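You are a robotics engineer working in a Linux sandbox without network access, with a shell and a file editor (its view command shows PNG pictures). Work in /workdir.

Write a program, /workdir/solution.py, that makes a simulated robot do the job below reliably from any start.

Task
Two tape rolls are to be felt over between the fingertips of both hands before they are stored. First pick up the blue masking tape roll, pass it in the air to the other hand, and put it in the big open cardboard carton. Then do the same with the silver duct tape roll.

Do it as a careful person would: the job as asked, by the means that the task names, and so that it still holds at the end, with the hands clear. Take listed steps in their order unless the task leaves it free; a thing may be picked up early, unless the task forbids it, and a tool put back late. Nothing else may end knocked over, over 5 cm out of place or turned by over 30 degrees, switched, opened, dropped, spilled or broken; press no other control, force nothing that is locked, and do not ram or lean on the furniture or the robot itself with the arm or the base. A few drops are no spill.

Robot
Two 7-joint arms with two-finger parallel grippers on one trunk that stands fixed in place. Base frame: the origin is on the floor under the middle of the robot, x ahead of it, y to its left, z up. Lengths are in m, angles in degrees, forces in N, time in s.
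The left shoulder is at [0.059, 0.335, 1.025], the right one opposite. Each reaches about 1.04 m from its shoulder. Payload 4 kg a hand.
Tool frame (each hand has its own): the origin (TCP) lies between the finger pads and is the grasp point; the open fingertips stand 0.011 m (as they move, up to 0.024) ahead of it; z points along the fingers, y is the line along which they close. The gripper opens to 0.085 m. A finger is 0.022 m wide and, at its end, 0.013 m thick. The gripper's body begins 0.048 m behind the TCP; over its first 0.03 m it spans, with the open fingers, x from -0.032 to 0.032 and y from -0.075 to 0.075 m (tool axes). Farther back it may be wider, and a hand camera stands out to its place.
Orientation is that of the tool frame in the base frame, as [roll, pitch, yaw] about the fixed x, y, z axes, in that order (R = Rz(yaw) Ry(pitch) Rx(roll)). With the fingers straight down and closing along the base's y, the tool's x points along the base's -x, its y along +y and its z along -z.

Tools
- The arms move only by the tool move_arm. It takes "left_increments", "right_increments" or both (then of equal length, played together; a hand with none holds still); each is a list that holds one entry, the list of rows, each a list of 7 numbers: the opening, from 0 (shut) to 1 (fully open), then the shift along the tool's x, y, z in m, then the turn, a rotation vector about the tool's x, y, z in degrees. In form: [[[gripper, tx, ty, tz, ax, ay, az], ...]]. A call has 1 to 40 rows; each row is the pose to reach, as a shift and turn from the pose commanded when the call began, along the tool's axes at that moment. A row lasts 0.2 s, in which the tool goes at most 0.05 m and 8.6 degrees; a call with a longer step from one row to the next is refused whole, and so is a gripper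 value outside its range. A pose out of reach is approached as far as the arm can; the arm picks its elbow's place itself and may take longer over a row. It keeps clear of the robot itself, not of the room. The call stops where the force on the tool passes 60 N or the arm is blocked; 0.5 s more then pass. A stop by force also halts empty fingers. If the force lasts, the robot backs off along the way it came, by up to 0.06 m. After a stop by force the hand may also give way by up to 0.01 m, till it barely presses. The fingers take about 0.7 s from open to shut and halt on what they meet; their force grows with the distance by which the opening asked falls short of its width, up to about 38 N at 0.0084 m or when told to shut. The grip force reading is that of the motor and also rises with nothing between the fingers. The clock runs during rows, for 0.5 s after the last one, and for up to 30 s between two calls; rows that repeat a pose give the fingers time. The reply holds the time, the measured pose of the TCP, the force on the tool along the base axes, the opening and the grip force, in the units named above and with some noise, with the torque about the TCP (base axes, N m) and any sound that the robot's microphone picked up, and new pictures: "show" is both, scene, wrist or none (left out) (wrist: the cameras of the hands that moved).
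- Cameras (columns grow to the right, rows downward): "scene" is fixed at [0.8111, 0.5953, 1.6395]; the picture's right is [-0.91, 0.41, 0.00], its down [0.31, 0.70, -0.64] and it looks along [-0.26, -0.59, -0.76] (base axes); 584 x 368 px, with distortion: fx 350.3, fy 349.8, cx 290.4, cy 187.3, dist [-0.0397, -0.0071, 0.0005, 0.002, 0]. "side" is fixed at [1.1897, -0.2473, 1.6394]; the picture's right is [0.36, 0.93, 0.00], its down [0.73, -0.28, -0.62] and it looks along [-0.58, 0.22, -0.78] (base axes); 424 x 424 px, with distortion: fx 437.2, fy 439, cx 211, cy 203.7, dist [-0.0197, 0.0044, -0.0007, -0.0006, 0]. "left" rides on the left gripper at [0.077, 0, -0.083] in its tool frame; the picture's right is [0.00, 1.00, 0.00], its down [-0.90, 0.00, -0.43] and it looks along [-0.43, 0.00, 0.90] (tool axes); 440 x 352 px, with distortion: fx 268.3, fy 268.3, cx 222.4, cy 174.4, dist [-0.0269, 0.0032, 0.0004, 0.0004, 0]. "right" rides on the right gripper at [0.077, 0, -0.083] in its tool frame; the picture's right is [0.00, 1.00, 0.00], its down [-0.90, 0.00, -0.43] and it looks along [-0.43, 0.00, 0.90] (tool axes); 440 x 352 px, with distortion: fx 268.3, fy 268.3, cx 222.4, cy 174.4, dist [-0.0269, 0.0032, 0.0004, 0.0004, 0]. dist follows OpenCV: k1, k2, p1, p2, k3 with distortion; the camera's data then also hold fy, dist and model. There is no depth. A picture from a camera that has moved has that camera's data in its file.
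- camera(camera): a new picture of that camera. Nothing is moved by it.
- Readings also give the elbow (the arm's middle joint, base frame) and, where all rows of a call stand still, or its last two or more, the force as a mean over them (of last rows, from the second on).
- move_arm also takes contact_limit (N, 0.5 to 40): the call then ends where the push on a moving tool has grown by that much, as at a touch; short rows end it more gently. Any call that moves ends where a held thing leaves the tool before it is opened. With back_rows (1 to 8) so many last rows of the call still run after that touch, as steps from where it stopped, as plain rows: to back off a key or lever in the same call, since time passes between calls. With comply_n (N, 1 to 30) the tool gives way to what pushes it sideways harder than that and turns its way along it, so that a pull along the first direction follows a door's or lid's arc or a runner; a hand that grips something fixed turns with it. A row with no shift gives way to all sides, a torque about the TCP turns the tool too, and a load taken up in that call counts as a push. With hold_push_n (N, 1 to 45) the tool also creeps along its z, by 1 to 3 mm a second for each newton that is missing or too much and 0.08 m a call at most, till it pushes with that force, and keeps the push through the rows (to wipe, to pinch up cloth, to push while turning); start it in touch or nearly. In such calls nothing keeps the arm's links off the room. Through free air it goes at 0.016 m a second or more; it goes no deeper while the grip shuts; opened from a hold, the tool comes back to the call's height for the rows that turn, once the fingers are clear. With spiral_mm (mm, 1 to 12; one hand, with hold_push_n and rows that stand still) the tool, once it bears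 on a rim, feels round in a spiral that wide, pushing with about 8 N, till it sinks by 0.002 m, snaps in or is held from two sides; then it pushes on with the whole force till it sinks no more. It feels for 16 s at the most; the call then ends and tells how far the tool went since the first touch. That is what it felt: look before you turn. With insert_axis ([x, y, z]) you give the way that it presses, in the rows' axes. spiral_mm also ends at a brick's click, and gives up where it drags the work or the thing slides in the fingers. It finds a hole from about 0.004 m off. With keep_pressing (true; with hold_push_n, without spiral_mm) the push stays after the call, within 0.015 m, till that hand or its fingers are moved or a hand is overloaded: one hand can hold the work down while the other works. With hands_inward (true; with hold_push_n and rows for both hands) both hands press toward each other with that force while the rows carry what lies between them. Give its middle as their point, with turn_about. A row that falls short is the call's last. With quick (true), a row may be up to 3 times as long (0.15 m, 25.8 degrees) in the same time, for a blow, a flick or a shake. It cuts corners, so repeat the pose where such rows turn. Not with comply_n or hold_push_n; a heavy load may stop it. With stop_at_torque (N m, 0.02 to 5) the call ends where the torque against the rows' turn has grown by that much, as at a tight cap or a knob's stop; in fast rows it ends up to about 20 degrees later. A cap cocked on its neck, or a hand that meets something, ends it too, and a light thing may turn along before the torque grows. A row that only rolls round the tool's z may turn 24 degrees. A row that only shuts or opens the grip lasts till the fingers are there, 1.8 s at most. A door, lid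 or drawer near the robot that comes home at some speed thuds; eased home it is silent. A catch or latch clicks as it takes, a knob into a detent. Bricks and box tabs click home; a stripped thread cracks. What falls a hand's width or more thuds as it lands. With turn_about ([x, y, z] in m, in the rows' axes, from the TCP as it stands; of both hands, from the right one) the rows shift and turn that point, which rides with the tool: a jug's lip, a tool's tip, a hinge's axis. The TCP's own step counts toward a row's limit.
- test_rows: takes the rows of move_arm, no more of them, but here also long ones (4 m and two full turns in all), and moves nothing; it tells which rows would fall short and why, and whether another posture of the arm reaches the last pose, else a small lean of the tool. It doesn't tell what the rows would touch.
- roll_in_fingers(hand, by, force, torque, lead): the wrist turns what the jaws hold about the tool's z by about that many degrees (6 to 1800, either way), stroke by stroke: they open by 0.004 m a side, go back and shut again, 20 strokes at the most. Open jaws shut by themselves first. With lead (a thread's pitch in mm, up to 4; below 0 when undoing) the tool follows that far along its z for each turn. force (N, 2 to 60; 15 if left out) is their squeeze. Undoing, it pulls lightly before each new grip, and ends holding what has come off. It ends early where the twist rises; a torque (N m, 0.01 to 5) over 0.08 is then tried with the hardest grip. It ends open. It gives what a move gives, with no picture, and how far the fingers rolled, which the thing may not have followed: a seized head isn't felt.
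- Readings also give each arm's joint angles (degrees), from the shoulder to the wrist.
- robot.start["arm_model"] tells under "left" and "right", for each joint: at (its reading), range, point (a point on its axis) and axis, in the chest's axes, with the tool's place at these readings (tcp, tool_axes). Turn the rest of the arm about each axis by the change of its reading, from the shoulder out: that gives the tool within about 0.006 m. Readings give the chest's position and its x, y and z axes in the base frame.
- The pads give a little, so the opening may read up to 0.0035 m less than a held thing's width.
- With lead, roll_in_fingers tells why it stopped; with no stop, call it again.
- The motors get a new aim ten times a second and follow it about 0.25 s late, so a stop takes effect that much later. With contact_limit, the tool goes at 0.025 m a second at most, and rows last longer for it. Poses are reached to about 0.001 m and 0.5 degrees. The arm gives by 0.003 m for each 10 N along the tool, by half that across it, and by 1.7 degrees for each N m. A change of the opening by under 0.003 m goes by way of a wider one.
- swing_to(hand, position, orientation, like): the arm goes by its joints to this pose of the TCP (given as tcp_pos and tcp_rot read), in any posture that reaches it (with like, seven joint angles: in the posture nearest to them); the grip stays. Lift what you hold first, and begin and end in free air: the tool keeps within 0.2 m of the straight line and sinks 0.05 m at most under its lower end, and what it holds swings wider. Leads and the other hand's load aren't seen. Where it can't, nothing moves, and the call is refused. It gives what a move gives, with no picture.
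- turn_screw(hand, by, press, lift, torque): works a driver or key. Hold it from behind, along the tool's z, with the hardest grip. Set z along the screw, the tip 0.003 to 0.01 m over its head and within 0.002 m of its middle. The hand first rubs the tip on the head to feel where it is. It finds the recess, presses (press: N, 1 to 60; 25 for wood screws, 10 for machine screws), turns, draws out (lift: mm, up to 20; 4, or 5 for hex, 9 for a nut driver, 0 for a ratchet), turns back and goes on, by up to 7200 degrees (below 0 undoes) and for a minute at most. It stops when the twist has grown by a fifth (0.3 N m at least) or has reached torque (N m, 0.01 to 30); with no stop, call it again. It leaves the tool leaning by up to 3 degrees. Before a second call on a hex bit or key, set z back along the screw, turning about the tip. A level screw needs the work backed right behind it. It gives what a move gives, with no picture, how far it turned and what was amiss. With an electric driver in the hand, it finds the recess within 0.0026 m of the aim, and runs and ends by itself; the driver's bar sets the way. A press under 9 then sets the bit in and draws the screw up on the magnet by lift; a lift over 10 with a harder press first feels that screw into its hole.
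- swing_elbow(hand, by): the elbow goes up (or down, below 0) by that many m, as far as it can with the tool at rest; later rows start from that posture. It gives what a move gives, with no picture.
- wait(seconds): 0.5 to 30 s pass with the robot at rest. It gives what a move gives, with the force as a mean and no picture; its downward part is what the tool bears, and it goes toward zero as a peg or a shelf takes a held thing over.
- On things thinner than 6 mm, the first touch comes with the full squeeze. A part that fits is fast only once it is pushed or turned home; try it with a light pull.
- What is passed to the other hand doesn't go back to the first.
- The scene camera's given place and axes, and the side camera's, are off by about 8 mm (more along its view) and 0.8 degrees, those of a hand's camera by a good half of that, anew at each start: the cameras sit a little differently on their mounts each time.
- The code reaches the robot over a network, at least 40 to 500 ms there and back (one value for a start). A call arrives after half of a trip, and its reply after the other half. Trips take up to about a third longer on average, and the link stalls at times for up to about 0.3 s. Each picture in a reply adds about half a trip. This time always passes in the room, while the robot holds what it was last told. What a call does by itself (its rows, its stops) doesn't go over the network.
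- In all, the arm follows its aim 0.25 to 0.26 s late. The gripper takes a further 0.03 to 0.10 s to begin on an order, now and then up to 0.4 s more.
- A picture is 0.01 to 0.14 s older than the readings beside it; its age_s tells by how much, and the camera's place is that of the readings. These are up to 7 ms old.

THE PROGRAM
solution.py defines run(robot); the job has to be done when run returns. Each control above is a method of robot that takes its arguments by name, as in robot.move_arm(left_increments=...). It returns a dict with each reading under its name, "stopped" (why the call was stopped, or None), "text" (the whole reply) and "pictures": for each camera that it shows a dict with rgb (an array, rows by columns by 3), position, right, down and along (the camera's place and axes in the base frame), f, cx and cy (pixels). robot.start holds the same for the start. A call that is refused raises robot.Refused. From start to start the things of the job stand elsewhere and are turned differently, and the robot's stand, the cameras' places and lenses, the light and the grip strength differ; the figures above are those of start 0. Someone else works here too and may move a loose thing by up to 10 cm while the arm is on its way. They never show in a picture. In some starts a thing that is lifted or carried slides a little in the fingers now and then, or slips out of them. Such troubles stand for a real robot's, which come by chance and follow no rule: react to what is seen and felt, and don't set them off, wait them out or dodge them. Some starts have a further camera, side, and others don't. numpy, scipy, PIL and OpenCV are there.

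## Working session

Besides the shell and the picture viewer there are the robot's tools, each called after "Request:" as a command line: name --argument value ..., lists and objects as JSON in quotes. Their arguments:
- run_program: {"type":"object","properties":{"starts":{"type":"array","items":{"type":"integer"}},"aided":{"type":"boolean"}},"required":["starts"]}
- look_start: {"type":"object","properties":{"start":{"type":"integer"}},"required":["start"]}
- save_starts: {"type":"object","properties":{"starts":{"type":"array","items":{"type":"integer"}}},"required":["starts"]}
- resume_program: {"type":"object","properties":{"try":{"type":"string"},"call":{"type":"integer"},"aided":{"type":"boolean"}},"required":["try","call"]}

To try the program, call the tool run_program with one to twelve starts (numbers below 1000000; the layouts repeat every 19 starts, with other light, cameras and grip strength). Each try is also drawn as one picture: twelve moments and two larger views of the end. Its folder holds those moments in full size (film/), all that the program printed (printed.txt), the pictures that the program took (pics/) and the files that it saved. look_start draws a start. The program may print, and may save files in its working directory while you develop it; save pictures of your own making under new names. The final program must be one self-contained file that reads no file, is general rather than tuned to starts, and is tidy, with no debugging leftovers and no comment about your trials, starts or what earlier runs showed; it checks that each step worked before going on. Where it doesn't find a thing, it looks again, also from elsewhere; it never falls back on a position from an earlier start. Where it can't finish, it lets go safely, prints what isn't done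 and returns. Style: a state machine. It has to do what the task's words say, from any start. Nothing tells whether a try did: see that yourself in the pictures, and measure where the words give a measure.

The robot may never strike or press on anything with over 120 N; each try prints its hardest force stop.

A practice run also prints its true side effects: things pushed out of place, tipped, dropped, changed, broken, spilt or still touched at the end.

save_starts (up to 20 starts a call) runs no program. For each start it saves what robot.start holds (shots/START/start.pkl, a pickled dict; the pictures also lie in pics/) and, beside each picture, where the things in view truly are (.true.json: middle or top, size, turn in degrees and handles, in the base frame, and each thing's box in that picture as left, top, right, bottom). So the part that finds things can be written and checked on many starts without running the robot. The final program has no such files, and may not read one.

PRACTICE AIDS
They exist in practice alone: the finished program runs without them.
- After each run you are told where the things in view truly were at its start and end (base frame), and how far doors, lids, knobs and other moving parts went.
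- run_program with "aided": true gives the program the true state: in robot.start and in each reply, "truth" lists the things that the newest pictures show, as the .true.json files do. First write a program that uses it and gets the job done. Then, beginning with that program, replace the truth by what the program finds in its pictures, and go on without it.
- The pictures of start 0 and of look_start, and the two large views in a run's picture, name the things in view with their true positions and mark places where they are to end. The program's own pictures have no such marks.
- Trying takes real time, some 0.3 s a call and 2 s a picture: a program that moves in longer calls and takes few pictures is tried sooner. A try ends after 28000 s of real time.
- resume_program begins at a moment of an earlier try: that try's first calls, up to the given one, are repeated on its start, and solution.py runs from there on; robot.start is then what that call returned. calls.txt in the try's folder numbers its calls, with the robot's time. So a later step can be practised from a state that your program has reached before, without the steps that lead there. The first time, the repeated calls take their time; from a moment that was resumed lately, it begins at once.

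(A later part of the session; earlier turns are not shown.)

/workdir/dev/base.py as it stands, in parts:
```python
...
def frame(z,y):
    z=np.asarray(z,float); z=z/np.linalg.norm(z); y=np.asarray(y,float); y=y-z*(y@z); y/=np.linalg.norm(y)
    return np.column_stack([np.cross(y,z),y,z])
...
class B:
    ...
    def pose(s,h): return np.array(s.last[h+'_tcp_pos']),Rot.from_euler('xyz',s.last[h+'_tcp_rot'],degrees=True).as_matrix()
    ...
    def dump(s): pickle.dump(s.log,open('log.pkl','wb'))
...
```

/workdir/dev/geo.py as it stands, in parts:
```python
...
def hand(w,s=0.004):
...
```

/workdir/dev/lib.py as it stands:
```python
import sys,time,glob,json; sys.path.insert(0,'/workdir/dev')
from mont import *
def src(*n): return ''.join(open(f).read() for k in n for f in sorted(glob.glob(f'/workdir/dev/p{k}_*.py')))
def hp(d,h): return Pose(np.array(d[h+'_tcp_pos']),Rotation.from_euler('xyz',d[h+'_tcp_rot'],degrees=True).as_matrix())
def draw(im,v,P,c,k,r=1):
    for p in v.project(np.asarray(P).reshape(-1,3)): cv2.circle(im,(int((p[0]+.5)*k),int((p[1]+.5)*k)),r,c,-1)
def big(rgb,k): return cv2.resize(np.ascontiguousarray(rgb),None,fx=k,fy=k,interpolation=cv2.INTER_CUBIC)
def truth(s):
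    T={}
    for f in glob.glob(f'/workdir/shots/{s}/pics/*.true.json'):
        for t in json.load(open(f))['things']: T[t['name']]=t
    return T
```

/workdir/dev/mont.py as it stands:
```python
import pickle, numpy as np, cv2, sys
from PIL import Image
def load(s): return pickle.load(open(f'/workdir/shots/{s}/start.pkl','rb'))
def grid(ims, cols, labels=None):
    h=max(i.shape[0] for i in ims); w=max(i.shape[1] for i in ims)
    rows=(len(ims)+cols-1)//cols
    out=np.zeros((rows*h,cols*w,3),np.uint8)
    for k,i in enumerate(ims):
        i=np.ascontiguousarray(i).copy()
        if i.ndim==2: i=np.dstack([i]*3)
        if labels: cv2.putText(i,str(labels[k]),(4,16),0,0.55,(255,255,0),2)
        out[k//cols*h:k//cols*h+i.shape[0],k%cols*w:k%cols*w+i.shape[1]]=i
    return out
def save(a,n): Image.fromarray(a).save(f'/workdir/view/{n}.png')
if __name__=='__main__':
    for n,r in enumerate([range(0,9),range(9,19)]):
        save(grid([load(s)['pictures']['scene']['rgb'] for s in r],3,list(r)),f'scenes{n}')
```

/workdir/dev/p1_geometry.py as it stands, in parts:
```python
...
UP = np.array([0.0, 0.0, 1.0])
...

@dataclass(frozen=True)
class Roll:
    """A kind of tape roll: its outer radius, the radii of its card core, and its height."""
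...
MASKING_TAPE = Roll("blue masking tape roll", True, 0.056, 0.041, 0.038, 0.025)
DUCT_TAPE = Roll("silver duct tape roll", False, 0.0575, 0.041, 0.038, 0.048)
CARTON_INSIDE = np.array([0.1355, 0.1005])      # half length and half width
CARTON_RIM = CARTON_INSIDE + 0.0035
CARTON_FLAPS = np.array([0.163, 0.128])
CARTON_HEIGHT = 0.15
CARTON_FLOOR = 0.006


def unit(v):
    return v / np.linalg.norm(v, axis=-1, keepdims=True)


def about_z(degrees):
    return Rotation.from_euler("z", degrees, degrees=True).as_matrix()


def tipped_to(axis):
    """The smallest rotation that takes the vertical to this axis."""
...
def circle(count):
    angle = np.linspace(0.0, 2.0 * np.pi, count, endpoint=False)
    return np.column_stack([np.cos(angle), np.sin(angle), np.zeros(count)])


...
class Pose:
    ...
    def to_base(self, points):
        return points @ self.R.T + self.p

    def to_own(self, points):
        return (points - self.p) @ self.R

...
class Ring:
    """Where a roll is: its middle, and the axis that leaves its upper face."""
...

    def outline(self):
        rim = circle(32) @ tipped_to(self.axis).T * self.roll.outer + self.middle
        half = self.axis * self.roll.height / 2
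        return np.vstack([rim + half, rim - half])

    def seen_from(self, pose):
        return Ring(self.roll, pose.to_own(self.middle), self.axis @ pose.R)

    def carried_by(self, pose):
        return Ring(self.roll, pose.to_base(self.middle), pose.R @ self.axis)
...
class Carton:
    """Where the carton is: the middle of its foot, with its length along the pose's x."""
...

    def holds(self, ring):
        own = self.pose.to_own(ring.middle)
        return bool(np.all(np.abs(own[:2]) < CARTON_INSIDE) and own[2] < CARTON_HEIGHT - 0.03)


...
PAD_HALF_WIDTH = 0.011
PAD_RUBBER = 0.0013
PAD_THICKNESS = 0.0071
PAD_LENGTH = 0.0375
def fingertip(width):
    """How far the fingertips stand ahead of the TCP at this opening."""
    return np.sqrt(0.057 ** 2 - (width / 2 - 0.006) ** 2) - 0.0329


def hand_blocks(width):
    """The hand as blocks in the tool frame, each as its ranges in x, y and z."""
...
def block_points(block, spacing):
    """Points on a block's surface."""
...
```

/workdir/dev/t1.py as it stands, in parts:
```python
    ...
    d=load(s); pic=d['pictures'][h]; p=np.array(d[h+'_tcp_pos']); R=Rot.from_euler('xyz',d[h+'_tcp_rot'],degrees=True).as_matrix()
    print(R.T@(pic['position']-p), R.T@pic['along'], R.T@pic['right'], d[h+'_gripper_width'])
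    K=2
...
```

```bash
cd /workdir && cat > dev/p2_vision.py <<'E'

# -------------------------------------------------------------------- pictures

@dataclass(frozen=True)
class Calibration:
    """What was found out about a camera: its colour cast, and how far it sits from its given place."""
    cast: float = 0.0
    mount_error: tuple = (0.0, 0.0, 0.0)


class View:
    """A picture with its camera model, its colours sorted into kinds, and the hands masked out."""

    def __init__(self, picture, calibration=Calibration()):
        axes = np.column_stack([picture["right"], picture["down"], picture["along"]])
        self.pose = Pose(np.asarray(picture["position"], float) + axes @ calibration.mount_error, axes)
        self.focal = np.array([picture["f"], picture.get("fy", picture["f"])])
        self.centre = np.array([picture["cx"], picture["cy"]])
        self.dist = np.asarray(picture.get("dist", np.zeros(5)), float)
        self.rgb = cv2.GaussianBlur(np.asarray(picture["rgb"], np.float32)[..., :3], (0, 0), 0.7) + 8.0
        self.light = np.log(self.rgb.mean(axis=2))
        self.warmth = np.log(self.rgb[..., 0] / self.rgb[..., 2]) - np.float32(calibration.cast)
        self.clear = np.ones(self.light.shape, np.float32)

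        lit = ramp(self.light - np.percentile(self.light, 85), -1.1, -0.8)
        self.blue = ramp(self.warmth, -0.2, -0.45)
        self.silver = ramp(np.abs(self.warmth), 0.2, 0.1) * lit
        self.tan = ramp(self.warmth, 0.1, 0.25) * ramp(self.warmth, 0.8, 0.68)
        self.brown = ramp(self.warmth, 0.27, 0.37) * ramp(self.warmth, 0.8, 0.68)

    def hide(self, points, margin=3):
        """Masks out the convex body with these points."""
        points = points[self.pose.to_own(points)[:, 2] > 0.03]
        if len(points) >= 3:
            hull = cv2.convexHull(np.round(self.project(points)).astype(np.int32))
            cv2.fillConvexPoly(self.clear, hull, 0.0)
            cv2.polylines(self.clear, [hull], True, 0.0, 2 * margin + 1)

    def hide_hand(self, pose, width):
        for block in hand_blocks(width):
            self.hide(pose.to_base(block_points(block, 0.02)))

    def project(self, points):
        own = self.pose.to_own(points)
        flat = own[..., :2] / np.maximum(own[..., 2:], 1e-3)
        x, y = flat[..., 0], flat[..., 1]
        k1, k2, p1, p2, k3 = self.dist
        xx, yy, xy = np.minimum(x * x, 2.0), np.minimum(y * y, 2.0), np.clip(x * y, -1.0, 1.0)
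        r2 = np.minimum(xx + yy, 2.0)
        radial = 1.0 + r2 * (k1 + r2 * (k2 + r2 * k3))
        bent = np.stack([x * radial + 2 * p1 * xy + p2 * (r2 + 2 * xx),
                         y * radial + 2 * p2 * xy + p1 * (r2 + 2 * yy)], axis=-1)
        return np.clip(bent * self.focal + self.centre, -5000.0, 5000.0)

    def sees(self, pixels):
        return sample(self.clear, pixels, cv2.BORDER_CONSTANT) > 0.99

    def close_to(self, colour, points, reach):
        """Which points have this colour showing within reach of them."""
        gaps = cv2.distanceTransform((colour * self.clear < 0.5).astype(np.uint8), cv2.DIST_L2, 3)
        pixels, depth = self.project(points), self.pose.to_own(points)[..., 2]
        beyond = np.linalg.norm(pixels - np.clip(pixels, 0, colour.shape[::-1]), axis=-1)
        return (depth > 0.03) & ((sample(gaps, pixels) + beyond) * depth < reach * self.focal[0])

    def find_edges(self, points, tangents, reach, strength):
        """Looks across lines for the best edge within reach. Gives its pixels, their normals and weights."""
        pixels = self.project(points)
        along = unit(self.project(points + 1e-4 * unit(tangents)) - pixels + 1e-12)
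        normals = np.stack([-along[..., 1], along[..., 0]], axis=-1)
        offsets = np.arange(-reach - 1.0, reach + 1.01, 0.25)
        line = pixels[..., None, :] + normals[..., None, :] * offsets[:, None]
        colours = sample(self.rgb, line)
        before, after = colours[..., :-8, :], colours[..., 8:, :]
        change = 2.0 * (before - after) / (before + after).mean(axis=-1, keepdims=True)
        strengths = strength(change[..., 0] - change[..., 2], change.mean(axis=-1))
        strengths *= self.sees(line[..., 4:-4, :])
        offsets = offsets[4:-4]
        best = np.argmax(strengths * (1.0 - 0.3 * (offsets / reach) ** 2), axis=-1)
        found = np.take_along_axis(strengths, best[..., None], axis=-1)[..., 0]
        weights = ramp(found, 0.03, 0.1) * self.sees(pixels) * (np.abs(offsets[best]) < reach)
        return pixels + normals * offsets[best][..., None], normals, weights

    def settle(self, place, freedoms, edges, normals, weights, reach):
        """The small change that lays the points place(change) on these edges, and which of them then agree."""
        def misses(change):
            return np.sum((self.project(place(change)) - edges) * normals, axis=-1)

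        change = least_squares(lambda c: np.append(misses(c) * weights, c * 100), np.zeros(freedoms),
                               loss="cauchy", f_scale=reach / 4, x_scale=0.001, max_nfev=12).x
        return change, (np.abs(misses(change)) < 1.3) & (weights > 0.3)


def sample(image, pixels, border=cv2.BORDER_REPLICATE):
    """The image's values at these pixels."""
    flat = pixels.reshape(-1, 2).astype(np.float32)
    padded = np.resize(flat, (len(flat) // 1024 + 1, 1024, 2))
    values = cv2.remap(image, padded, None, cv2.INTER_LINEAR, borderMode=border)
    return values.reshape((-1,) + image.shape[2:])[:len(flat)].reshape(pixels.shape[:-1] + image.shape[2:])


def best_apart(scores, places, count, apart, least):
    """The indices of the best few scores whose places lie apart."""
    scores, chosen = scores.copy(), []
    while len(chosen) < count and len(scores) and scores.max() > least:
        chosen.append(int(scores.argmax()))
        scores[np.linalg.norm(places - places[chosen[-1]], axis=1) < apart] = -np.inf
    return chosen


def colour_cast(picture):
    """The warmth of grey in this camera, from the coolest of the bright things that aren't blue."""
    view = View(picture)
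    bright = (view.light > np.median(view.light)) & (view.warmth > -0.35) & (view.rgb.max(axis=2) < 255)
    return float(np.percentile(view.warmth[bright], 20)) if bright.any() else 0.0


def pad_edges(width):
    """Points on and just beside three edges of the light side face of each finger pad, in the tool frame."""
    tip, gap = fingertip(width), 0.0005
    inner, outer, rear = width / 2 + PAD_RUBBER, width / 2 + PAD_THICKNESS, tip - PAD_LENGTH
    on, beside = [], []
    for side in (-1, 1):
        for start, end, inward in (((inner, rear + 0.002), (inner, tip - 0.005), (gap, 0)),
                                   ((outer, rear + 0.002), (outer, tip - 0.014), (-gap, 0)),
                                   ((inner + 0.001, rear), (outer - 0.001, rear), (0, gap))):
            line = np.column_stack([np.full(6, PAD_HALF_WIDTH), np.linspace(start, end, 6)])
            on.append((line + (0, *inward)) * (1, side, 1))
            beside.append((line - (0, *inward)) * (1, side, 1))
    return np.array(on), np.array(beside)


def mount_error(picture, pose, width):
    """How far a hand's camera sits from its given place, in its own axes, judged by its finger pads."""
    view = View(picture)
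    on, beside = (pose.to_base(points) for points in pad_edges(width))
    error = np.zeros(3)
    for reach, step, blur in (((0.014, 0.014, 0.022), 0.001, 1.0), ((0.0015,) * 3, 0.00025, 0.3)):
        light = cv2.GaussianBlur(view.light, (0, 0), blur)
        errors = grid_around(error, reach, (step,) * 3)
        shift = (errors @ view.pose.R.T)[:, None, None]
        contrast = sample(light, view.project(on - shift)) - sample(light, view.project(beside - shift))
        edges = np.tanh(contrast / 0.3).mean(axis=2)
        scores = (edges.mean(axis=1) + edges.min(axis=1)) / 2
        error = errors[scores.argmax()]
    return tuple(error) if scores.max() > 0.55 else None


# --------------------------------------------------------------- finding a roll

def ring_likeness(view, roll, middles, axes):
    """For each guess, the share of a roll's face that has its colour and has the tan core inside it."""
    across = unit(np.cross(axes, [0.6, 0.8, 0.003]))
    spokes = circle(16)[:, :2] @ np.stack([across, np.cross(axes, across)], axis=1)
    facing = np.sign(np.sum((view.pose.p - middles) * axes, axis=1, keepdims=True))
    faces = (middles + axes * facing * roll.height / 2)[:, None]
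    on_face, on_core, in_bore = (view.project(faces + spokes * radius) for radius in
                                 ((roll.outer + roll.core) / 2, (roll.core + roll.bore) / 2, roll.bore - 0.005))
    face = sample(view.blue if roll.blue else view.silver, on_face)
    core = np.maximum(sample(view.tan, on_core), sample(view.tan, in_bore))
    shows = view.sees(on_face) & view.sees(on_core)
    return np.sum(face * core * shows, axis=1) / (shows.sum(axis=1) + 2.0)


def ring_circles(ring, eye):
    """The core's edge and the rim of the near face, then those of the far face; and which points show."""
    roll, spokes = ring.roll, circle(72) @ tipped_to(ring.axis).T
    half = ring.axis * roll.height / 2
    points = np.array([ring.middle + lift + spokes * radius for radius, lift in
                       ((roll.core, half), (roll.outer, half), (roll.bore, -half), (roll.outer, -half))])
    sight = eye - points[2]
    exits = points[2] + sight * (roll.height / np.maximum(sight @ ring.axis, 1e-6))[:, None]
    shows = np.ones(points.shape[:2], bool)
    shows[2] = np.linalg.norm(exits - ring.middle - half, axis=1) < roll.bore - 0.002
    shows[3] = np.sum(unit(eye - points[3]) * spokes, axis=1) > 0.15
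    return points, shows


def fit_ring(view, ring):
    """Moves a guess onto the roll's edges. Gives the roll and a score, which is zero unless it is one."""
    def strength(warmer, lighter):
        strengths = np.hypot(warmer, lighter)
        strengths[0] = warmer[0]
        return strengths

    ring = ring.facing(view.pose.p - ring.middle)
    for reach in (9, 5, 2.5, 2.5):
        points, shows = ring_circles(ring, view.pose.p)
        shows &= view.sees(view.project(points))
        arms, hinges = points - ring.middle, tipped_to(ring.axis)[:, :2] / ring.roll.outer
        edges, normals, weights = view.find_edges(points, np.cross(ring.axis, arms), reach, strength)
        weights *= shows * np.array([1.0, 1.0, 0.6, 0.6])[:, None]

        def turn(change):
            return Rotation.from_rotvec(hinges @ change[3:]).as_matrix()

        change, agree = view.settle(lambda c: ring.middle + c[:3] + arms @ turn(c).T, 5,
                                    edges, normals, weights, reach)
        ring = Ring(ring.roll, ring.middle + change[:3], turn(change) @ ring.axis)
    share = agree.sum(axis=1) / (shows.sum(axis=1) + 3.0)
    likeness = ring_likeness(view, ring.roll, ring.middle[None], ring.axis[None])[0]
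    is_one = share[0] > 0.7 and share[1] > 0.4 and shows[0].mean() > 0.3 and likeness > 0.45
    return ring, is_one * agree.sum() / (shows.sum() + 20.0)


def best_ring(view, roll, middles, axes, plausible=lambda ring: True):
    """The roll as found from the most promising of these guesses, or None."""
    axes = np.broadcast_to(axes, middles.shape)
    near = view.close_to(view.tan, middles, roll.core + 0.01)
    if roll.blue:
        near &= view.close_to(view.blue, middles, roll.outer)
    middles, axes = middles[near], axes[near]
    if not len(middles):
        return None
    scores = np.concatenate([ring_likeness(view, roll, middles[i:i + 5000], axes[i:i + 5000])
                             for i in range(0, len(middles), 5000)])
    places = np.hstack([middles, axes * roll.outer])
    fits = [fit_ring(view, Ring(roll, middles[i], axes[i])) for i in best_apart(scores, places, 5, 0.025, 0.3)]
    fits = [(ring, score) for ring, score in fits if score > 0 and plausible(ring)]
    return max(fits, key=lambda fit: fit[1])[0].facing(UP) if fits else None


def resting_places(roll, level, axis, step):
    """Where the middle of a roll with this axis may be when it rests on a level within the arms' range."""
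    height = level + roll.outer * np.hypot(axis[0], axis[1]) + roll.height / 2 * abs(axis[2])
    return grid_around((*WORK_MIDDLE, height), (*WORK_REACH, 0.0), (step, step, 1.0))


def find_flat_ring(view, roll, levels):
    """A roll that lies flat on one of these levels."""
    middles = np.vstack([resting_places(roll, level, UP, 0.007) for level in levels])
    return best_ring(view, roll, middles, UP,
                     lambda ring: ring.facing(UP).tilt < 12 and
                     min(levels) - 0.03 < ring.lowest < max(levels) + 0.06)


def find_tipped_ring(view, roll, level):
    """A roll that leans on something or stands on its tread."""
    axes = [np.sin(tilt) * way + np.cos(tilt) * UP for tilt in np.radians([22, 45, 68, 90]) for way in circle(16)]
    middles = [resting_places(roll, level, axis, 0.009) for axis in axes]
    return best_ring(view, roll, np.vstack(middles), np.repeat(axes, len(middles[0]), axis=0),
                     lambda ring: level - 0.03 < ring.lowest < level + 0.06)


def find_held_ring(view, hand, expected):
    """A roll between a hand's fingers, where it may have slid or swung from its expected place."""
    held = expected.seen_from(hand)
    middles, axes = [], []
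    for turn in Rotation.from_euler("y", np.arange(-48, 49, 8)[:, None], degrees=True).as_matrix():
        middles.append(grid_around(turn @ held.middle + (0, 0, 0.008), (0.016, 0, 0.02), (0.004,) * 3))
        axes.append(np.tile(turn @ held.axis, (len(middles[-1]), 1)))

    def between_pads(ring):
        own = ring.seen_from(hand)
        return abs(own.middle[1] - held.middle[1]) < 0.012 and abs(own.axis[1]) < 0.35

    ring, score = fit_ring(view, expected)
    if score > 0 and between_pads(ring):
        return ring.facing(expected.axis)
    ring = best_ring(view, expected.roll, hand.to_base(np.vstack(middles)), np.vstack(axes) @ hand.R.T, between_pads)
    return ring and ring.facing(expected.axis)


# ----------------------------------------------------------- finding the carton

def around_rectangle(half, height, count):
    """Points along the four sides of a level rectangle, and the outward normal at each."""
    points, normals = [], []
    for normal in circle(4).round():
        along = np.cross(UP, normal)
        spread = np.linspace(-0.88, 0.88, count)[:, None] * along
        points.append((normal + spread) * (*half, 0.0) + height * UP)
        normals.append(np.tile(normal, (count, 1)))
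    return np.array(points), np.array(normals)


def carton_likeness(view, feet, turn):
    """For each guess of the carton's foot, how well it is brown inside the rim and not brown around it."""
    def brown(half, height):
        pixels = view.project(feet[:, None] + around_rectangle(half, height, 6)[0].reshape(-1, 3) @ turn.T)
        return sample(view.brown, pixels), view.sees(pixels)

    inside, inside_shows = brown(CARTON_RIM - 0.012, CARTON_HEIGHT)
    over, over_shows = brown(CARTON_RIM + 0.018, CARTON_HEIGHT)
    under, under_shows = brown(CARTON_FLAPS + 0.018, 0.0)
    around = np.minimum(np.where(over_shows, over, 1.0), np.where(under_shows, under, 1.0))
    around = np.where(over_shows & under_shows, around, np.minimum(around, 0.6))
    return np.sum((1.5 * inside - 0.5 - around) * inside_shows, axis=1) / (inside_shows.sum(axis=1) + 5.0)


def carton_lines(carton, eye):
    """Points on the four sides of the rim and of the floor, their tangents, and which of them show."""
    eye = carton.pose.to_own(eye)
    rim, normals = around_rectangle(CARTON_INSIDE, CARTON_HEIGHT, 20)
    from_inside = np.sum((eye - rim) * normals, axis=-1, keepdims=True) < 0
    rim = rim + from_inside * normals * CARTON_WALL
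    floor = around_rectangle(CARTON_INSIDE, CARTON_FLOOR, 20)[0]
    exits = floor + (eye - floor) * (CARTON_HEIGHT - CARTON_FLOOR) / (eye[2] - CARTON_FLOOR)
    shows = np.array([np.ones(rim.shape[:2], bool), np.all(np.abs(exits[..., :2]) < CARTON_INSIDE - 0.004, axis=-1)])
    return carton.pose.to_base(np.array([rim, floor])), np.cross(UP, normals) @ carton.pose.R.T, shows


def fit_carton(view, carton):
    """Moves a guess onto the carton's edges. Gives the carton and a score, which is zero unless it is one."""
    for reach in (14, 7, 3.5, 2.5):
        points, tangents, shows = carton_lines(carton, view.pose.p)
        shows &= view.sees(view.project(points))
        edges, normals, weights = view.find_edges(points, tangents, reach, np.hypot)
        weights *= shows * np.array([1.0, 0.5])[:, None, None]
        own = carton.pose.to_own(points)

        def moved(change):
            turn = about_z(np.degrees(change[2] / CARTON_RIM[0]))
            return Pose(carton.pose.p + (*change[:2], 0.0), turn @ carton.pose.R)

        change, agree = view.settle(lambda c: moved(c).to_base(own), 3, edges, normals, weights, reach)
        carton = Carton(moved(change))
    rim, both = agree[0].sum() / (shows[0].sum() + 2.0), agree.sum(axis=(0, 2))
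    inside = view.project(carton.pose.to_base(around_rectangle(CARTON_RIM - 0.012, CARTON_HEIGHT, 20)[0]))
    brown = np.sum(sample(view.brown, inside) * view.sees(inside)) / (view.sees(inside).sum() + 2.0)
    is_one = rim > 0.65 and brown > 0.7 and min(both[0] + both[2], both[1] + both[3]) >= 6
    return carton, is_one * agree.sum() / (shows.sum() + 20.0)


def carton_guesses(view, level):
    """The few places on this level that look most like the carton."""
    feet = grid_around((*WORK_MIDDLE, level), (*WORK_REACH, 0.0), (0.012, 0.012, 1.0))
    feet = feet[view.close_to(view.brown, feet + CARTON_HEIGHT * UP, 0.06)]
    if not len(feet):
        return []
    yaws = np.arange(0.0, 180.0, 6.0)
    scores = np.array([carton_likeness(view, feet, about_z(yaw)) for yaw in yaws])
    return [Carton(Pose(feet[i], about_z(yaws[scores[:, i].argmax()])))
            for i in best_apart(scores.max(axis=0), feet, 4, 0.025, 0.25)]


def find_carton(view, level, expected=None):
    """The carton that stands on this level, or None."""
    if expected is not None:
        carton, score = fit_carton(view, expected)
        if score > 0 and carton.shift_from(expected) < 0.01:
            return carton
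    fits = [fit_carton(view, guess) for guess in carton_guesses(view, level)]
    carton, score = max(fits, key=lambda fit: fit[1], default=(None, 0.0))
    return carton if score > 0 else None
E
python - <<'E'
s=open('/workdir/dev/p1_geometry.py').read()
s=s.replace('''CARTON_RIM = CARTON_INSIDE + 0.0035
''','''CARTON_WALL = 0.0035
CARTON_RIM = CARTON_INSIDE + CARTON_WALL
''')
s=s.replace('''CARTON_FLOOR = 0.006

''','''CARTON_FLOOR = 0.006

WORK_MIDDLE = (0.65, 0.0)                       # the area in which things are looked for
WORK_REACH = (0.35, 0.8)

''')
s=s.replace('''def about_z(''','''def ramp(values, zero, one):
    """Rises evenly from 0 to 1 between these two values."""
    return np.clip((values - zero) / (one - zero), 0.0, 1.0)


def about_z(''')
s=s.replace('''@dataclass(frozen=True)
class Pose:''','''def grid_around(middle, reach, step):
    """All points of a regular grid; reach and step are given for each dimension."""
    lines = [m + s * np.arange(-round(r / s), round(r / s) + 1) for m, r, s in zip(middle, reach, step)]
    return np.stack(np.meshgrid(*lines, indexing="ij"), axis=-1).reshape(-1, len(lines))


@dataclass(frozen=True)
class Pose:''')
s=s.replace('''    def seen_from(self, pose):''','''    def facing(self, way):
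        """The same roll, with the face that looks this way taken as its upper one."""
        return self if self.axis @ way >= 0 else Ring(self.roll, self.middle, -self.axis)

    def seen_from(self, pose):''')
s=s.replace('''    def holds(self, ring):''','''    def outline(self):
        corners = grid_around((0.0, 0.0, 0.5), (1.0, 1.0, 0.5), (1.0, 1.0, 0.5))
        return self.pose.to_base(corners * (*CARTON_FLAPS, CARTON_HEIGHT))

    def shift_from(self, other):
        """How far any part of it lies from that of the other, at the most."""
        return float(cKDTree(other.outline()).query(self.outline())[0].max())

    def holds(self, ring):''')
open('/workdir/dev/p1_geometry.py','w').write(s)
E
cat >> dev/lib.py <<'E'
import os
def calib(s):
    f=f'/tmp/calib{s}.pkl'
    if not os.path.exists(f):
        d=load(s); pickle.dump({c:(colour_cast(p),mount_error(p,hp(d,c),.0853) if c in('left','right') else (0,0,0)) for c,p in d['pictures'].items()},open(f,'wb'))
    return {c:Calibration(*v) for c,v in pickle.load(open(f,'rb')).items()}
def yawerr(c,t): return (np.degrees(np.arctan2(c.pose.R[1,0],c.pose.R[0,0]))-t['yaw']+90)%180-90
E
cat > dev/t4.py <<'E'
exec(open('/workdir/dev/lib.py').read()); exec(src(1,2))
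for s in range(0,19):
  d=load(s);T=truth(s);C=calib(s)
  for cam in d['pictures']:
    v=View(d['pictures'][cam],C[cam])
    for h in('left','right'): v.hide_hand(hp(d,h),.085)
    out='%2d %-5s'%(s,cam)
    for roll,n in((MASKING_TAPE,'masking tape'),(DUCT_TAPE,'duct tape')):
        t0=time.time(); r=find_flat_ring(v,roll,[.71]); px=v.project(np.array(T[n]['centre'])+circle(24)*.04)
        out+=' | %-22s vis%.1f'%('-' if r is None else '%s %.0f'%(((r.middle-T[n]['centre'])*1000).round().astype(int),r.tilt),v.sees(px).mean())
    t1=time.time();c=find_carton(v,.71); t=T['carton'];g=carton_guesses(v,.71)
    out+=' | %s %s'%('-' if c is None else '%s %.1f'%(((c.pose.p-t['top'])[:2]*1000).round().astype(int),yawerr(c,t)),g and ((g[0].pose.p-t['top'])[:2]*1000).round().astype(int))
    print(out,'%.1f %.1f'%(t1-t0,(time.time()-t1)/2))
E
python dev/t4.py 2>&1| cut -c1-700
```

```text
 0 scene | -                      vis1.0 | -                      vis1.0 | [-15 -13] 0.5 [-14  -7] 0.8 1.0
 0 right | [ 4 -1  1] 1           vis1.0 | [ 5 -2  1] 1           vis0.4 | [ 1 -4] -0.4 [-2  5] 0.6 0.9
 0 left  | -                      vis1.0 | [-3 -1  3] 1           vis1.0 | [-42 129] 89.0 [-74  53] 0.6 0.9
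 0 side  | -                      vis1.0 | -                      vis1.0 | [ 0 -7] 0.5 [-2 -7] 0.8 1.0
 1 scene | -                      vis1.0 | -                      vis1.0 | [-5  3] 0.3 [-1 -2] 0.4 1.2
 1 right | -                      vis0.2 | -                      vis0.0 | [-60  52] -0.3 [-73  46] 0.8 0.8
 1 left  | -                      vis1.0 | -                      vis0.2 | - [] 0.4 0.3
 1 side  | -                      vis1.0 | [-6 -8 -1] 5           vis1.0 | [ 1 -6] 0.8 [ -1 -14] 0.6 1.1
 2 scene | -                      vis1.0 | -                      vis1.0 | [-5 14] -0.1 [-12  14] 0.7 1.0
 2 right | -                      vis0.0 | -                      vis0.0 | [-2  1] -0.5 [  0 -22] 0.2 0.6
 2 left  | -                      vis0.7 | [-5  0  2] 0           vis1.0 | - [-96  50] 0.3 0.6
 2 side  | -                      vis1.0 | -                      vis1.0 | [2 3] 0.5 [0 2] 0.9 1.3
 3 scene | [-4 -9  0] 1           vis1.0 | [ 0 -8  5] 0           vis1.0 | [ -4 -11] -0.2 [  3 -14] 0.9 1.5
 3 right | -                      vis0.5 | -                      vis0.0 | [-45  34] -89.7 [-33  34] 0.4 0.9
 3 left  | -                      vis0.8 | [-3 -6  1] 0           vis1.0 | [-48 148] 89.7 [-81 106] 0.6 0.6
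 3 side  | -                      vis1.0 | [ -7 -14   3] 2        vis1.0 | [-4 -4] 0.5 [ -9 -14] 0.7 1.3
 4 scene | -                      vis1.0 | -                      vis1.0 | [ 21 -17] 0.2 [ 16 -20] 0.9 1.2
 4 right | -                      vis1.0 | -                      vis1.0 | [-4  1] 0.3 [-32  16] 0.8 1.1
 4 left  | -                      vis1.0 | [-5  3 -1] 1           vis1.0 | - [-20  64] 0.5 0.9
 4 side  | -                      vis1.0 | -                      vis1.0 | [7 0] 0.4 [4 4] 0.8 1.1
 5 scene | -                      vis1.0 | [ 7 -5 14] 0           vis1.0 | [  2 -11] 0.5 [-8  2] 0.8 1.4
 5 right | -                      vis1.0 | -                      vis0.3 | [ 0 -3] 0.1 [ 28 -10] 0.7 1.0
 5 left  | -                      vis0.8 | [-2 -1  2] 0           vis1.0 | [-74  38] -89.8 [-80  26] 0.3 0.8
 5 side  | -                      vis1.0 | -                      vis1.0 | [-6 -1] -0.4 [ -8 -10] 0.8 1.3
 6 scene | -                      vis1.0 | [17  1 -8] 1           vis1.0 | [20 11] -1.0 [20 14] 0.6 1.0
 6 right | -                      vis0.6 | -                      vis0.0 | [-2  0] -0.8 [-16   2] 0.6 0.8
 6 left  | -                      vis0.7 | -                      vis1.0 | - [-64  86] 0.6 0.7
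 6 side  | -                      vis1.0 | -                      vis1.0 | [0 4] -0.5 [-4  2] 0.6 1.0
 7 scene | -                      vis1.0 | [4 5 4] 0              vis1.0 | [-7 -1] -1.2 [-6  2] 0.3 1.1
 7 right | -                      vis0.4 | -                      vis0.5 | [-34  33] 88.7 [-30  14] 0.7 1.0
 7 left  | -                      vis1.0 | -                      vis1.0 | - [-30 110] 0.7 0.7
 7 side  | -                      vis1.0 | [1 8 3] 4              vis1.0 | [-1  7] -0.3 [-6  2] 0.8 1.3
 8 scene | -                      vis1.0 | -                      vis1.0 | - [ 4 -7] 0.8 1.0
 8 right | -                      vis0.1 | -                      vis0.4 | [-4  0] 1.4 [-20  -7] 0.7 0.9
 8 left  | -                      vis1.0 | [-4  2  2] 0           vis1.0 | - [-152   89] 0.3 0.8
 8 side  | -                      vis1.0 | -                      vis1.0 | [-10  -1] 0.7 [-8  5] 0.7 1.2
 9 scene | -                      vis1.0 | -                      vis1.0 | [  2 -12] 0.4 [  2 -22] 0.5 1.2
 9 right | -                      vis0.1 | -                      vis1.0 | [-7  0] 0.2 [-46  26] 0.8 1.0
 9 left  | -                      vis1.0 | -                      vis1.0 | - [-34 146] 0.8 0.9
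 9 side  | -                      vis1.0 | [-4 -3 -5] 1           vis1.0 | [-10  -4] -1.2 [-10 -10] 0.8 1.2
10 scene | -                      vis1.0 | -                      vis1.0 | [  5 -21] 1.3 [  4 -30] 0.8 1.1
10 right | [ 1 -1  0] 1           vis1.0 | -                      vis0.0 | [-2  1] -0.1 [-8 -6] 0.7 0.8
10 left  | -                      vis0.8 | [-6 -1  2] 3           vis1.0 | - [-80 114] 0.4 0.6
10 side  | -                      vis1.0 | -                      vis1.0 | [ -3 -13] -0.4 [ -8 -18] 0.7 0.9
11 scene | -                      vis1.0 | [14 -6 -5] 3           vis1.0 | [20  3] 0.1 [19 -7] 0.7 1.1
11 right | -                      vis1.0 | -                      vis1.0 | [-1 -5] 0.0 [-5 -7] 0.7 1.2
11 left  | -                      vis0.8 | [-1 -4  2] 0           vis1.0 | [-45  96] -0.6 [-89  53] 0.4 0.7
11 side  | -                      vis1.0 | -                      vis1.0 | [-6 -6] -0.3 [-5 -7] 0.8 1.1
12 scene | -                      vis1.0 | -                      vis1.0 | [-3 17] 0.2 [-8 14] 0.9 1.3
12 right | -                      vis0.6 | -                      vis0.0 | [-2  0] 0.4 [4 2] 0.7 0.9
12 left  | -                      vis1.0 | [-4  2 -2] 0           vis0.5 | [-33 113] 89.6 [-44 110] 0.3 0.7
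12 side  | -                      vis1.0 | -                      vis1.0 | [5 1] -0.3 [4 2] 0.9 1.1
13 scene | -                      vis1.0 | -                      vis1.0 | [54 -7] 0.4 [-13   0] 0.9 1.1
13 right | -                      vis1.0 | -                      vis0.4 | [-1 11] 0.5 [-37   0] 0.7 0.9
13 left  | [ 0 -3  0] 1           vis1.0 | [-2 -3 -1] 0           vis1.0 | [-121   41] 88.1 [-121   36] 0.8 1.1
13 side  | -                      vis1.0 | [10 -1 11] 0           vis1.0 | [ 9 -4] 0.8 [11  0] 0.5 0.9
14 scene | -                      vis1.0 | -                      vis1.0 | [-5 -8] 0.1 [-4 -1] 0.7 1.0
14 right | -                      vis0.9 | -                      vis0.2 | [-74   3] 0.8 [-76 -37] 0.7 0.7
14 left  | -                      vis1.0 | [ 0 -2  0] 0           vis1.0 | - [-88  47] 0.7 1.1
14 side  | -                      vis1.0 | [  4 -17   6] 9        vis1.0 | [ 1 -9] -0.0 [ -4 -13] 0.7 1.1
15 scene | -                      vis1.0 | [2 3 8] 1              vis1.0 | [-13  -5] -0.9 [-21  -9] 0.9 1.2
15 right | -                      vis0.8 | -                      vis1.0 | [ 0 -2] -0.0 [-45   3] 0.7 0.8
15 left  | -                      vis1.0 | [-2 -2  2] 0           vis1.0 | - [-93  75] 0.3 0.7
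15 side  | -                      vis1.0 | -                      vis1.0 | [-3  1] -0.6 [-9 -9] 0.9 1.3
16 scene | -                      vis1.0 | -                      vis1.0 | [-9  3] -0.2 [-13  -1] 0.7 1.2
16 right | -                      vis0.0 | -                      vis0.7 | [-2 -1] 0.3 [-25  11] 0.7 1.1
16 left  | -                      vis1.0 | [-3 -5  3] 0           vis1.0 | - [251 515] 0.7 0.9
16 side  | -                      vis1.0 | -                      vis1.0 | [-5 -7] -0.6 [-13 -13] 0.6 0.8
17 scene | -                      vis1.0 | -                      vis1.0 | [1 0] 1.1 [2 1] 0.6 1.3
17 right | -                      vis0.5 | -                      vis0.4 | [-5 -6] -1.6 [-34   1] 0.9 0.9
17 left  | -                      vis1.0 | [-4 -1  1] 0           vis1.0 | - [-10 109] 0.8 0.8
17 side  | -                      vis1.0 | [-12  -4   3] 1        vis1.0 | [-11  -1] 0.9 [-10 -11] 0.8 1.0
18 scene | -                      vis1.0 | -                      vis1.0 | [21 -5] -0.9 [ 21 -13] 0.7 1.2
18 right | -                      vis0.4 | -                      vis0.5 | [-2 -1] 0.1 [-39  11] 0.6 0.8
18 left  | -                      vis0.8 | [ 1 -4  3] 0           vis1.0 | - [-63 131] 0.5 0.6
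18 side  | -                      vis1.0 | -                      vis1.0 | [-6  7] -0.2 [-3 11] 0.6 0.9
```

```bash
cd /workdir && python - <<'E'
s=open('/workdir/dev/p2_vision.py').read()
s=s.replace("    is_one = share[0] > 0.7","    globals()['DBG']=(share.round(2),shows.mean(1).round(2),round(float(likeness),2))\n    is_one = share[0] > 0.7")
s=s.replace("    is_one = rim > 0.65","    globals()['DBG']=(agree.sum(2).tolist(),shows.sum(2).tolist(),round(float(brown),2))\n    is_one = rim > 0.65")
open('/workdir/dev/p2_vision.py','w').write(s)
E
cat > dev/t4.py <<'E'
exec(open('/workdir/dev/lib.py').read()); exec(src(1,2))
ims=[]
for s in (0,4,9,12):
  d=load(s);T=truth(s);C=calib(s)
  for cam in ('scene','left'):
    v=View(d['pictures'][cam],C[cam])
    for h in('left','right'): v.hide_hand(hp(d,h),.085)
    for roll,n in((MASKING_TAPE,'masking tape'),(DUCT_TAPE,'duct tape')):
        r,sc=fit_ring(v,Ring(roll,np.array(T[n]['centre']),UP)); print(s,cam,n,((r.middle-T[n]['centre'])*1000).round(),round(r.tilt),DBG)
        x,y=v.project(np.array(T[n]['centre'])).astype(int);w=30 if cam=='scene' else 45
        pad=lambda a:np.pad(a,((w,w),(w,w),(0,0)))[y:y+2*w,x:x+2*w]
        W=np.dstack([np.clip(128+v.warmth*200,0,255).astype(np.uint8)]*3)
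        ims+=[cv2.resize(pad(a),(170,170),interpolation=cv2.INTER_NEAREST) for a in(d['pictures'][cam]['rgb'],W)]
save(grid(ims,8),'a')
E
python dev/t4.py 2>&1| cut -c1-700
```

```text
0 scene masking tape [-17. -11.  -5.] 6 (array([0.96, 0.93, 0.12, 0.88]), array([1.  , 1.  , 0.43, 0.32]), 0.34)
0 scene duct tape [-21. -16. -13.] 20 (array([0.96, 0.96, 0.91, 0.  ]), array([1. , 1. , 0.4, 0. ]), 0.48)
0 left masking tape [-1.  0. -1.] 1 (array([0.96, 0.96, 0.69, 0.89]), array([1.  , 1.  , 0.44, 0.33]), 0.44)
0 left duct tape [-3. -1.  3.] 1 (array([0.96, 0.96, 0.85, 0.79]), array([1.  , 1.  , 0.33, 0.36]), 0.63)
4 scene masking tape [-13.  27. -96.] 14 (array([0.96, 0.87, 0.  , 0.  ]), array([1., 1., 0., 0.]), 0.3)
4 scene duct tape [-241.  559. -783.] 40 (array([0.25, 0.68, 0.33, 0.  ]), array([1.  , 1.  , 0.38, 0.  ]), 0.26)
4 left masking tape [-10.   6.  -3.] 12 (array([0.59, 0.96, 0.57, 0.  ]), array([1.  , 1.  , 0.44, 0.26]), 0.4)
4 left duct tape [-5.  3. -1.] 1 (array([0.96, 0.96, 0.88, 0.9 ]), array([1.  , 1.  , 0.32, 0.38]), 0.63)
9 scene masking tape [ -8.  -8. -15.] 2 (array([0.96, 0.96, 0.68, 0.91]), array([1.  , 1.  , 0.39, 0.4 ]), 0.4)
9 scene duct tape [-120.  176. -200.] 9 (array([0.49, 0.71, 0.  , 0.21]), array([1.  , 1.  , 0.  , 0.42]), 0.35)
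9 left masking tape [ 7. -2. -8.] 55 (array([0.6 , 0.81, 0.66, 0.  ]), array([1.  , 1.  , 0.44, 0.22]), 0.34)
9 left duct tape [ 21.   7. -22.] 12 (array([0.64, 0.57, 0.53, 0.62]), array([1.  , 1.  , 0.19, 0.4 ]), 0.62)
12 scene masking tape [ 5.  6. 19.] 15 (array([0.6 , 0.96, 0.  , 0.  ]), array([1., 1., 0., 0.]), 0.36)
12 scene duct tape [ 2. 19. 12.] 15 (array([0.77, 0.6 , 0.  , 0.58]), array([1.  , 1.  , 0.  , 0.42]), 0.59)
12 left masking tape [ 0.  2. -3.] 56 (array([0.57, 0.88, 0.71, 0.  ]), array([1.  , 1.  , 0.44, 0.21]), 0.36)
12 left duct tape [-4.  2. -2.] 0 (array([0.92, 0.9 , 0.73, 0.84]), array([0.47, 0.5 , 0.11, 0.31]), 0.51)
```

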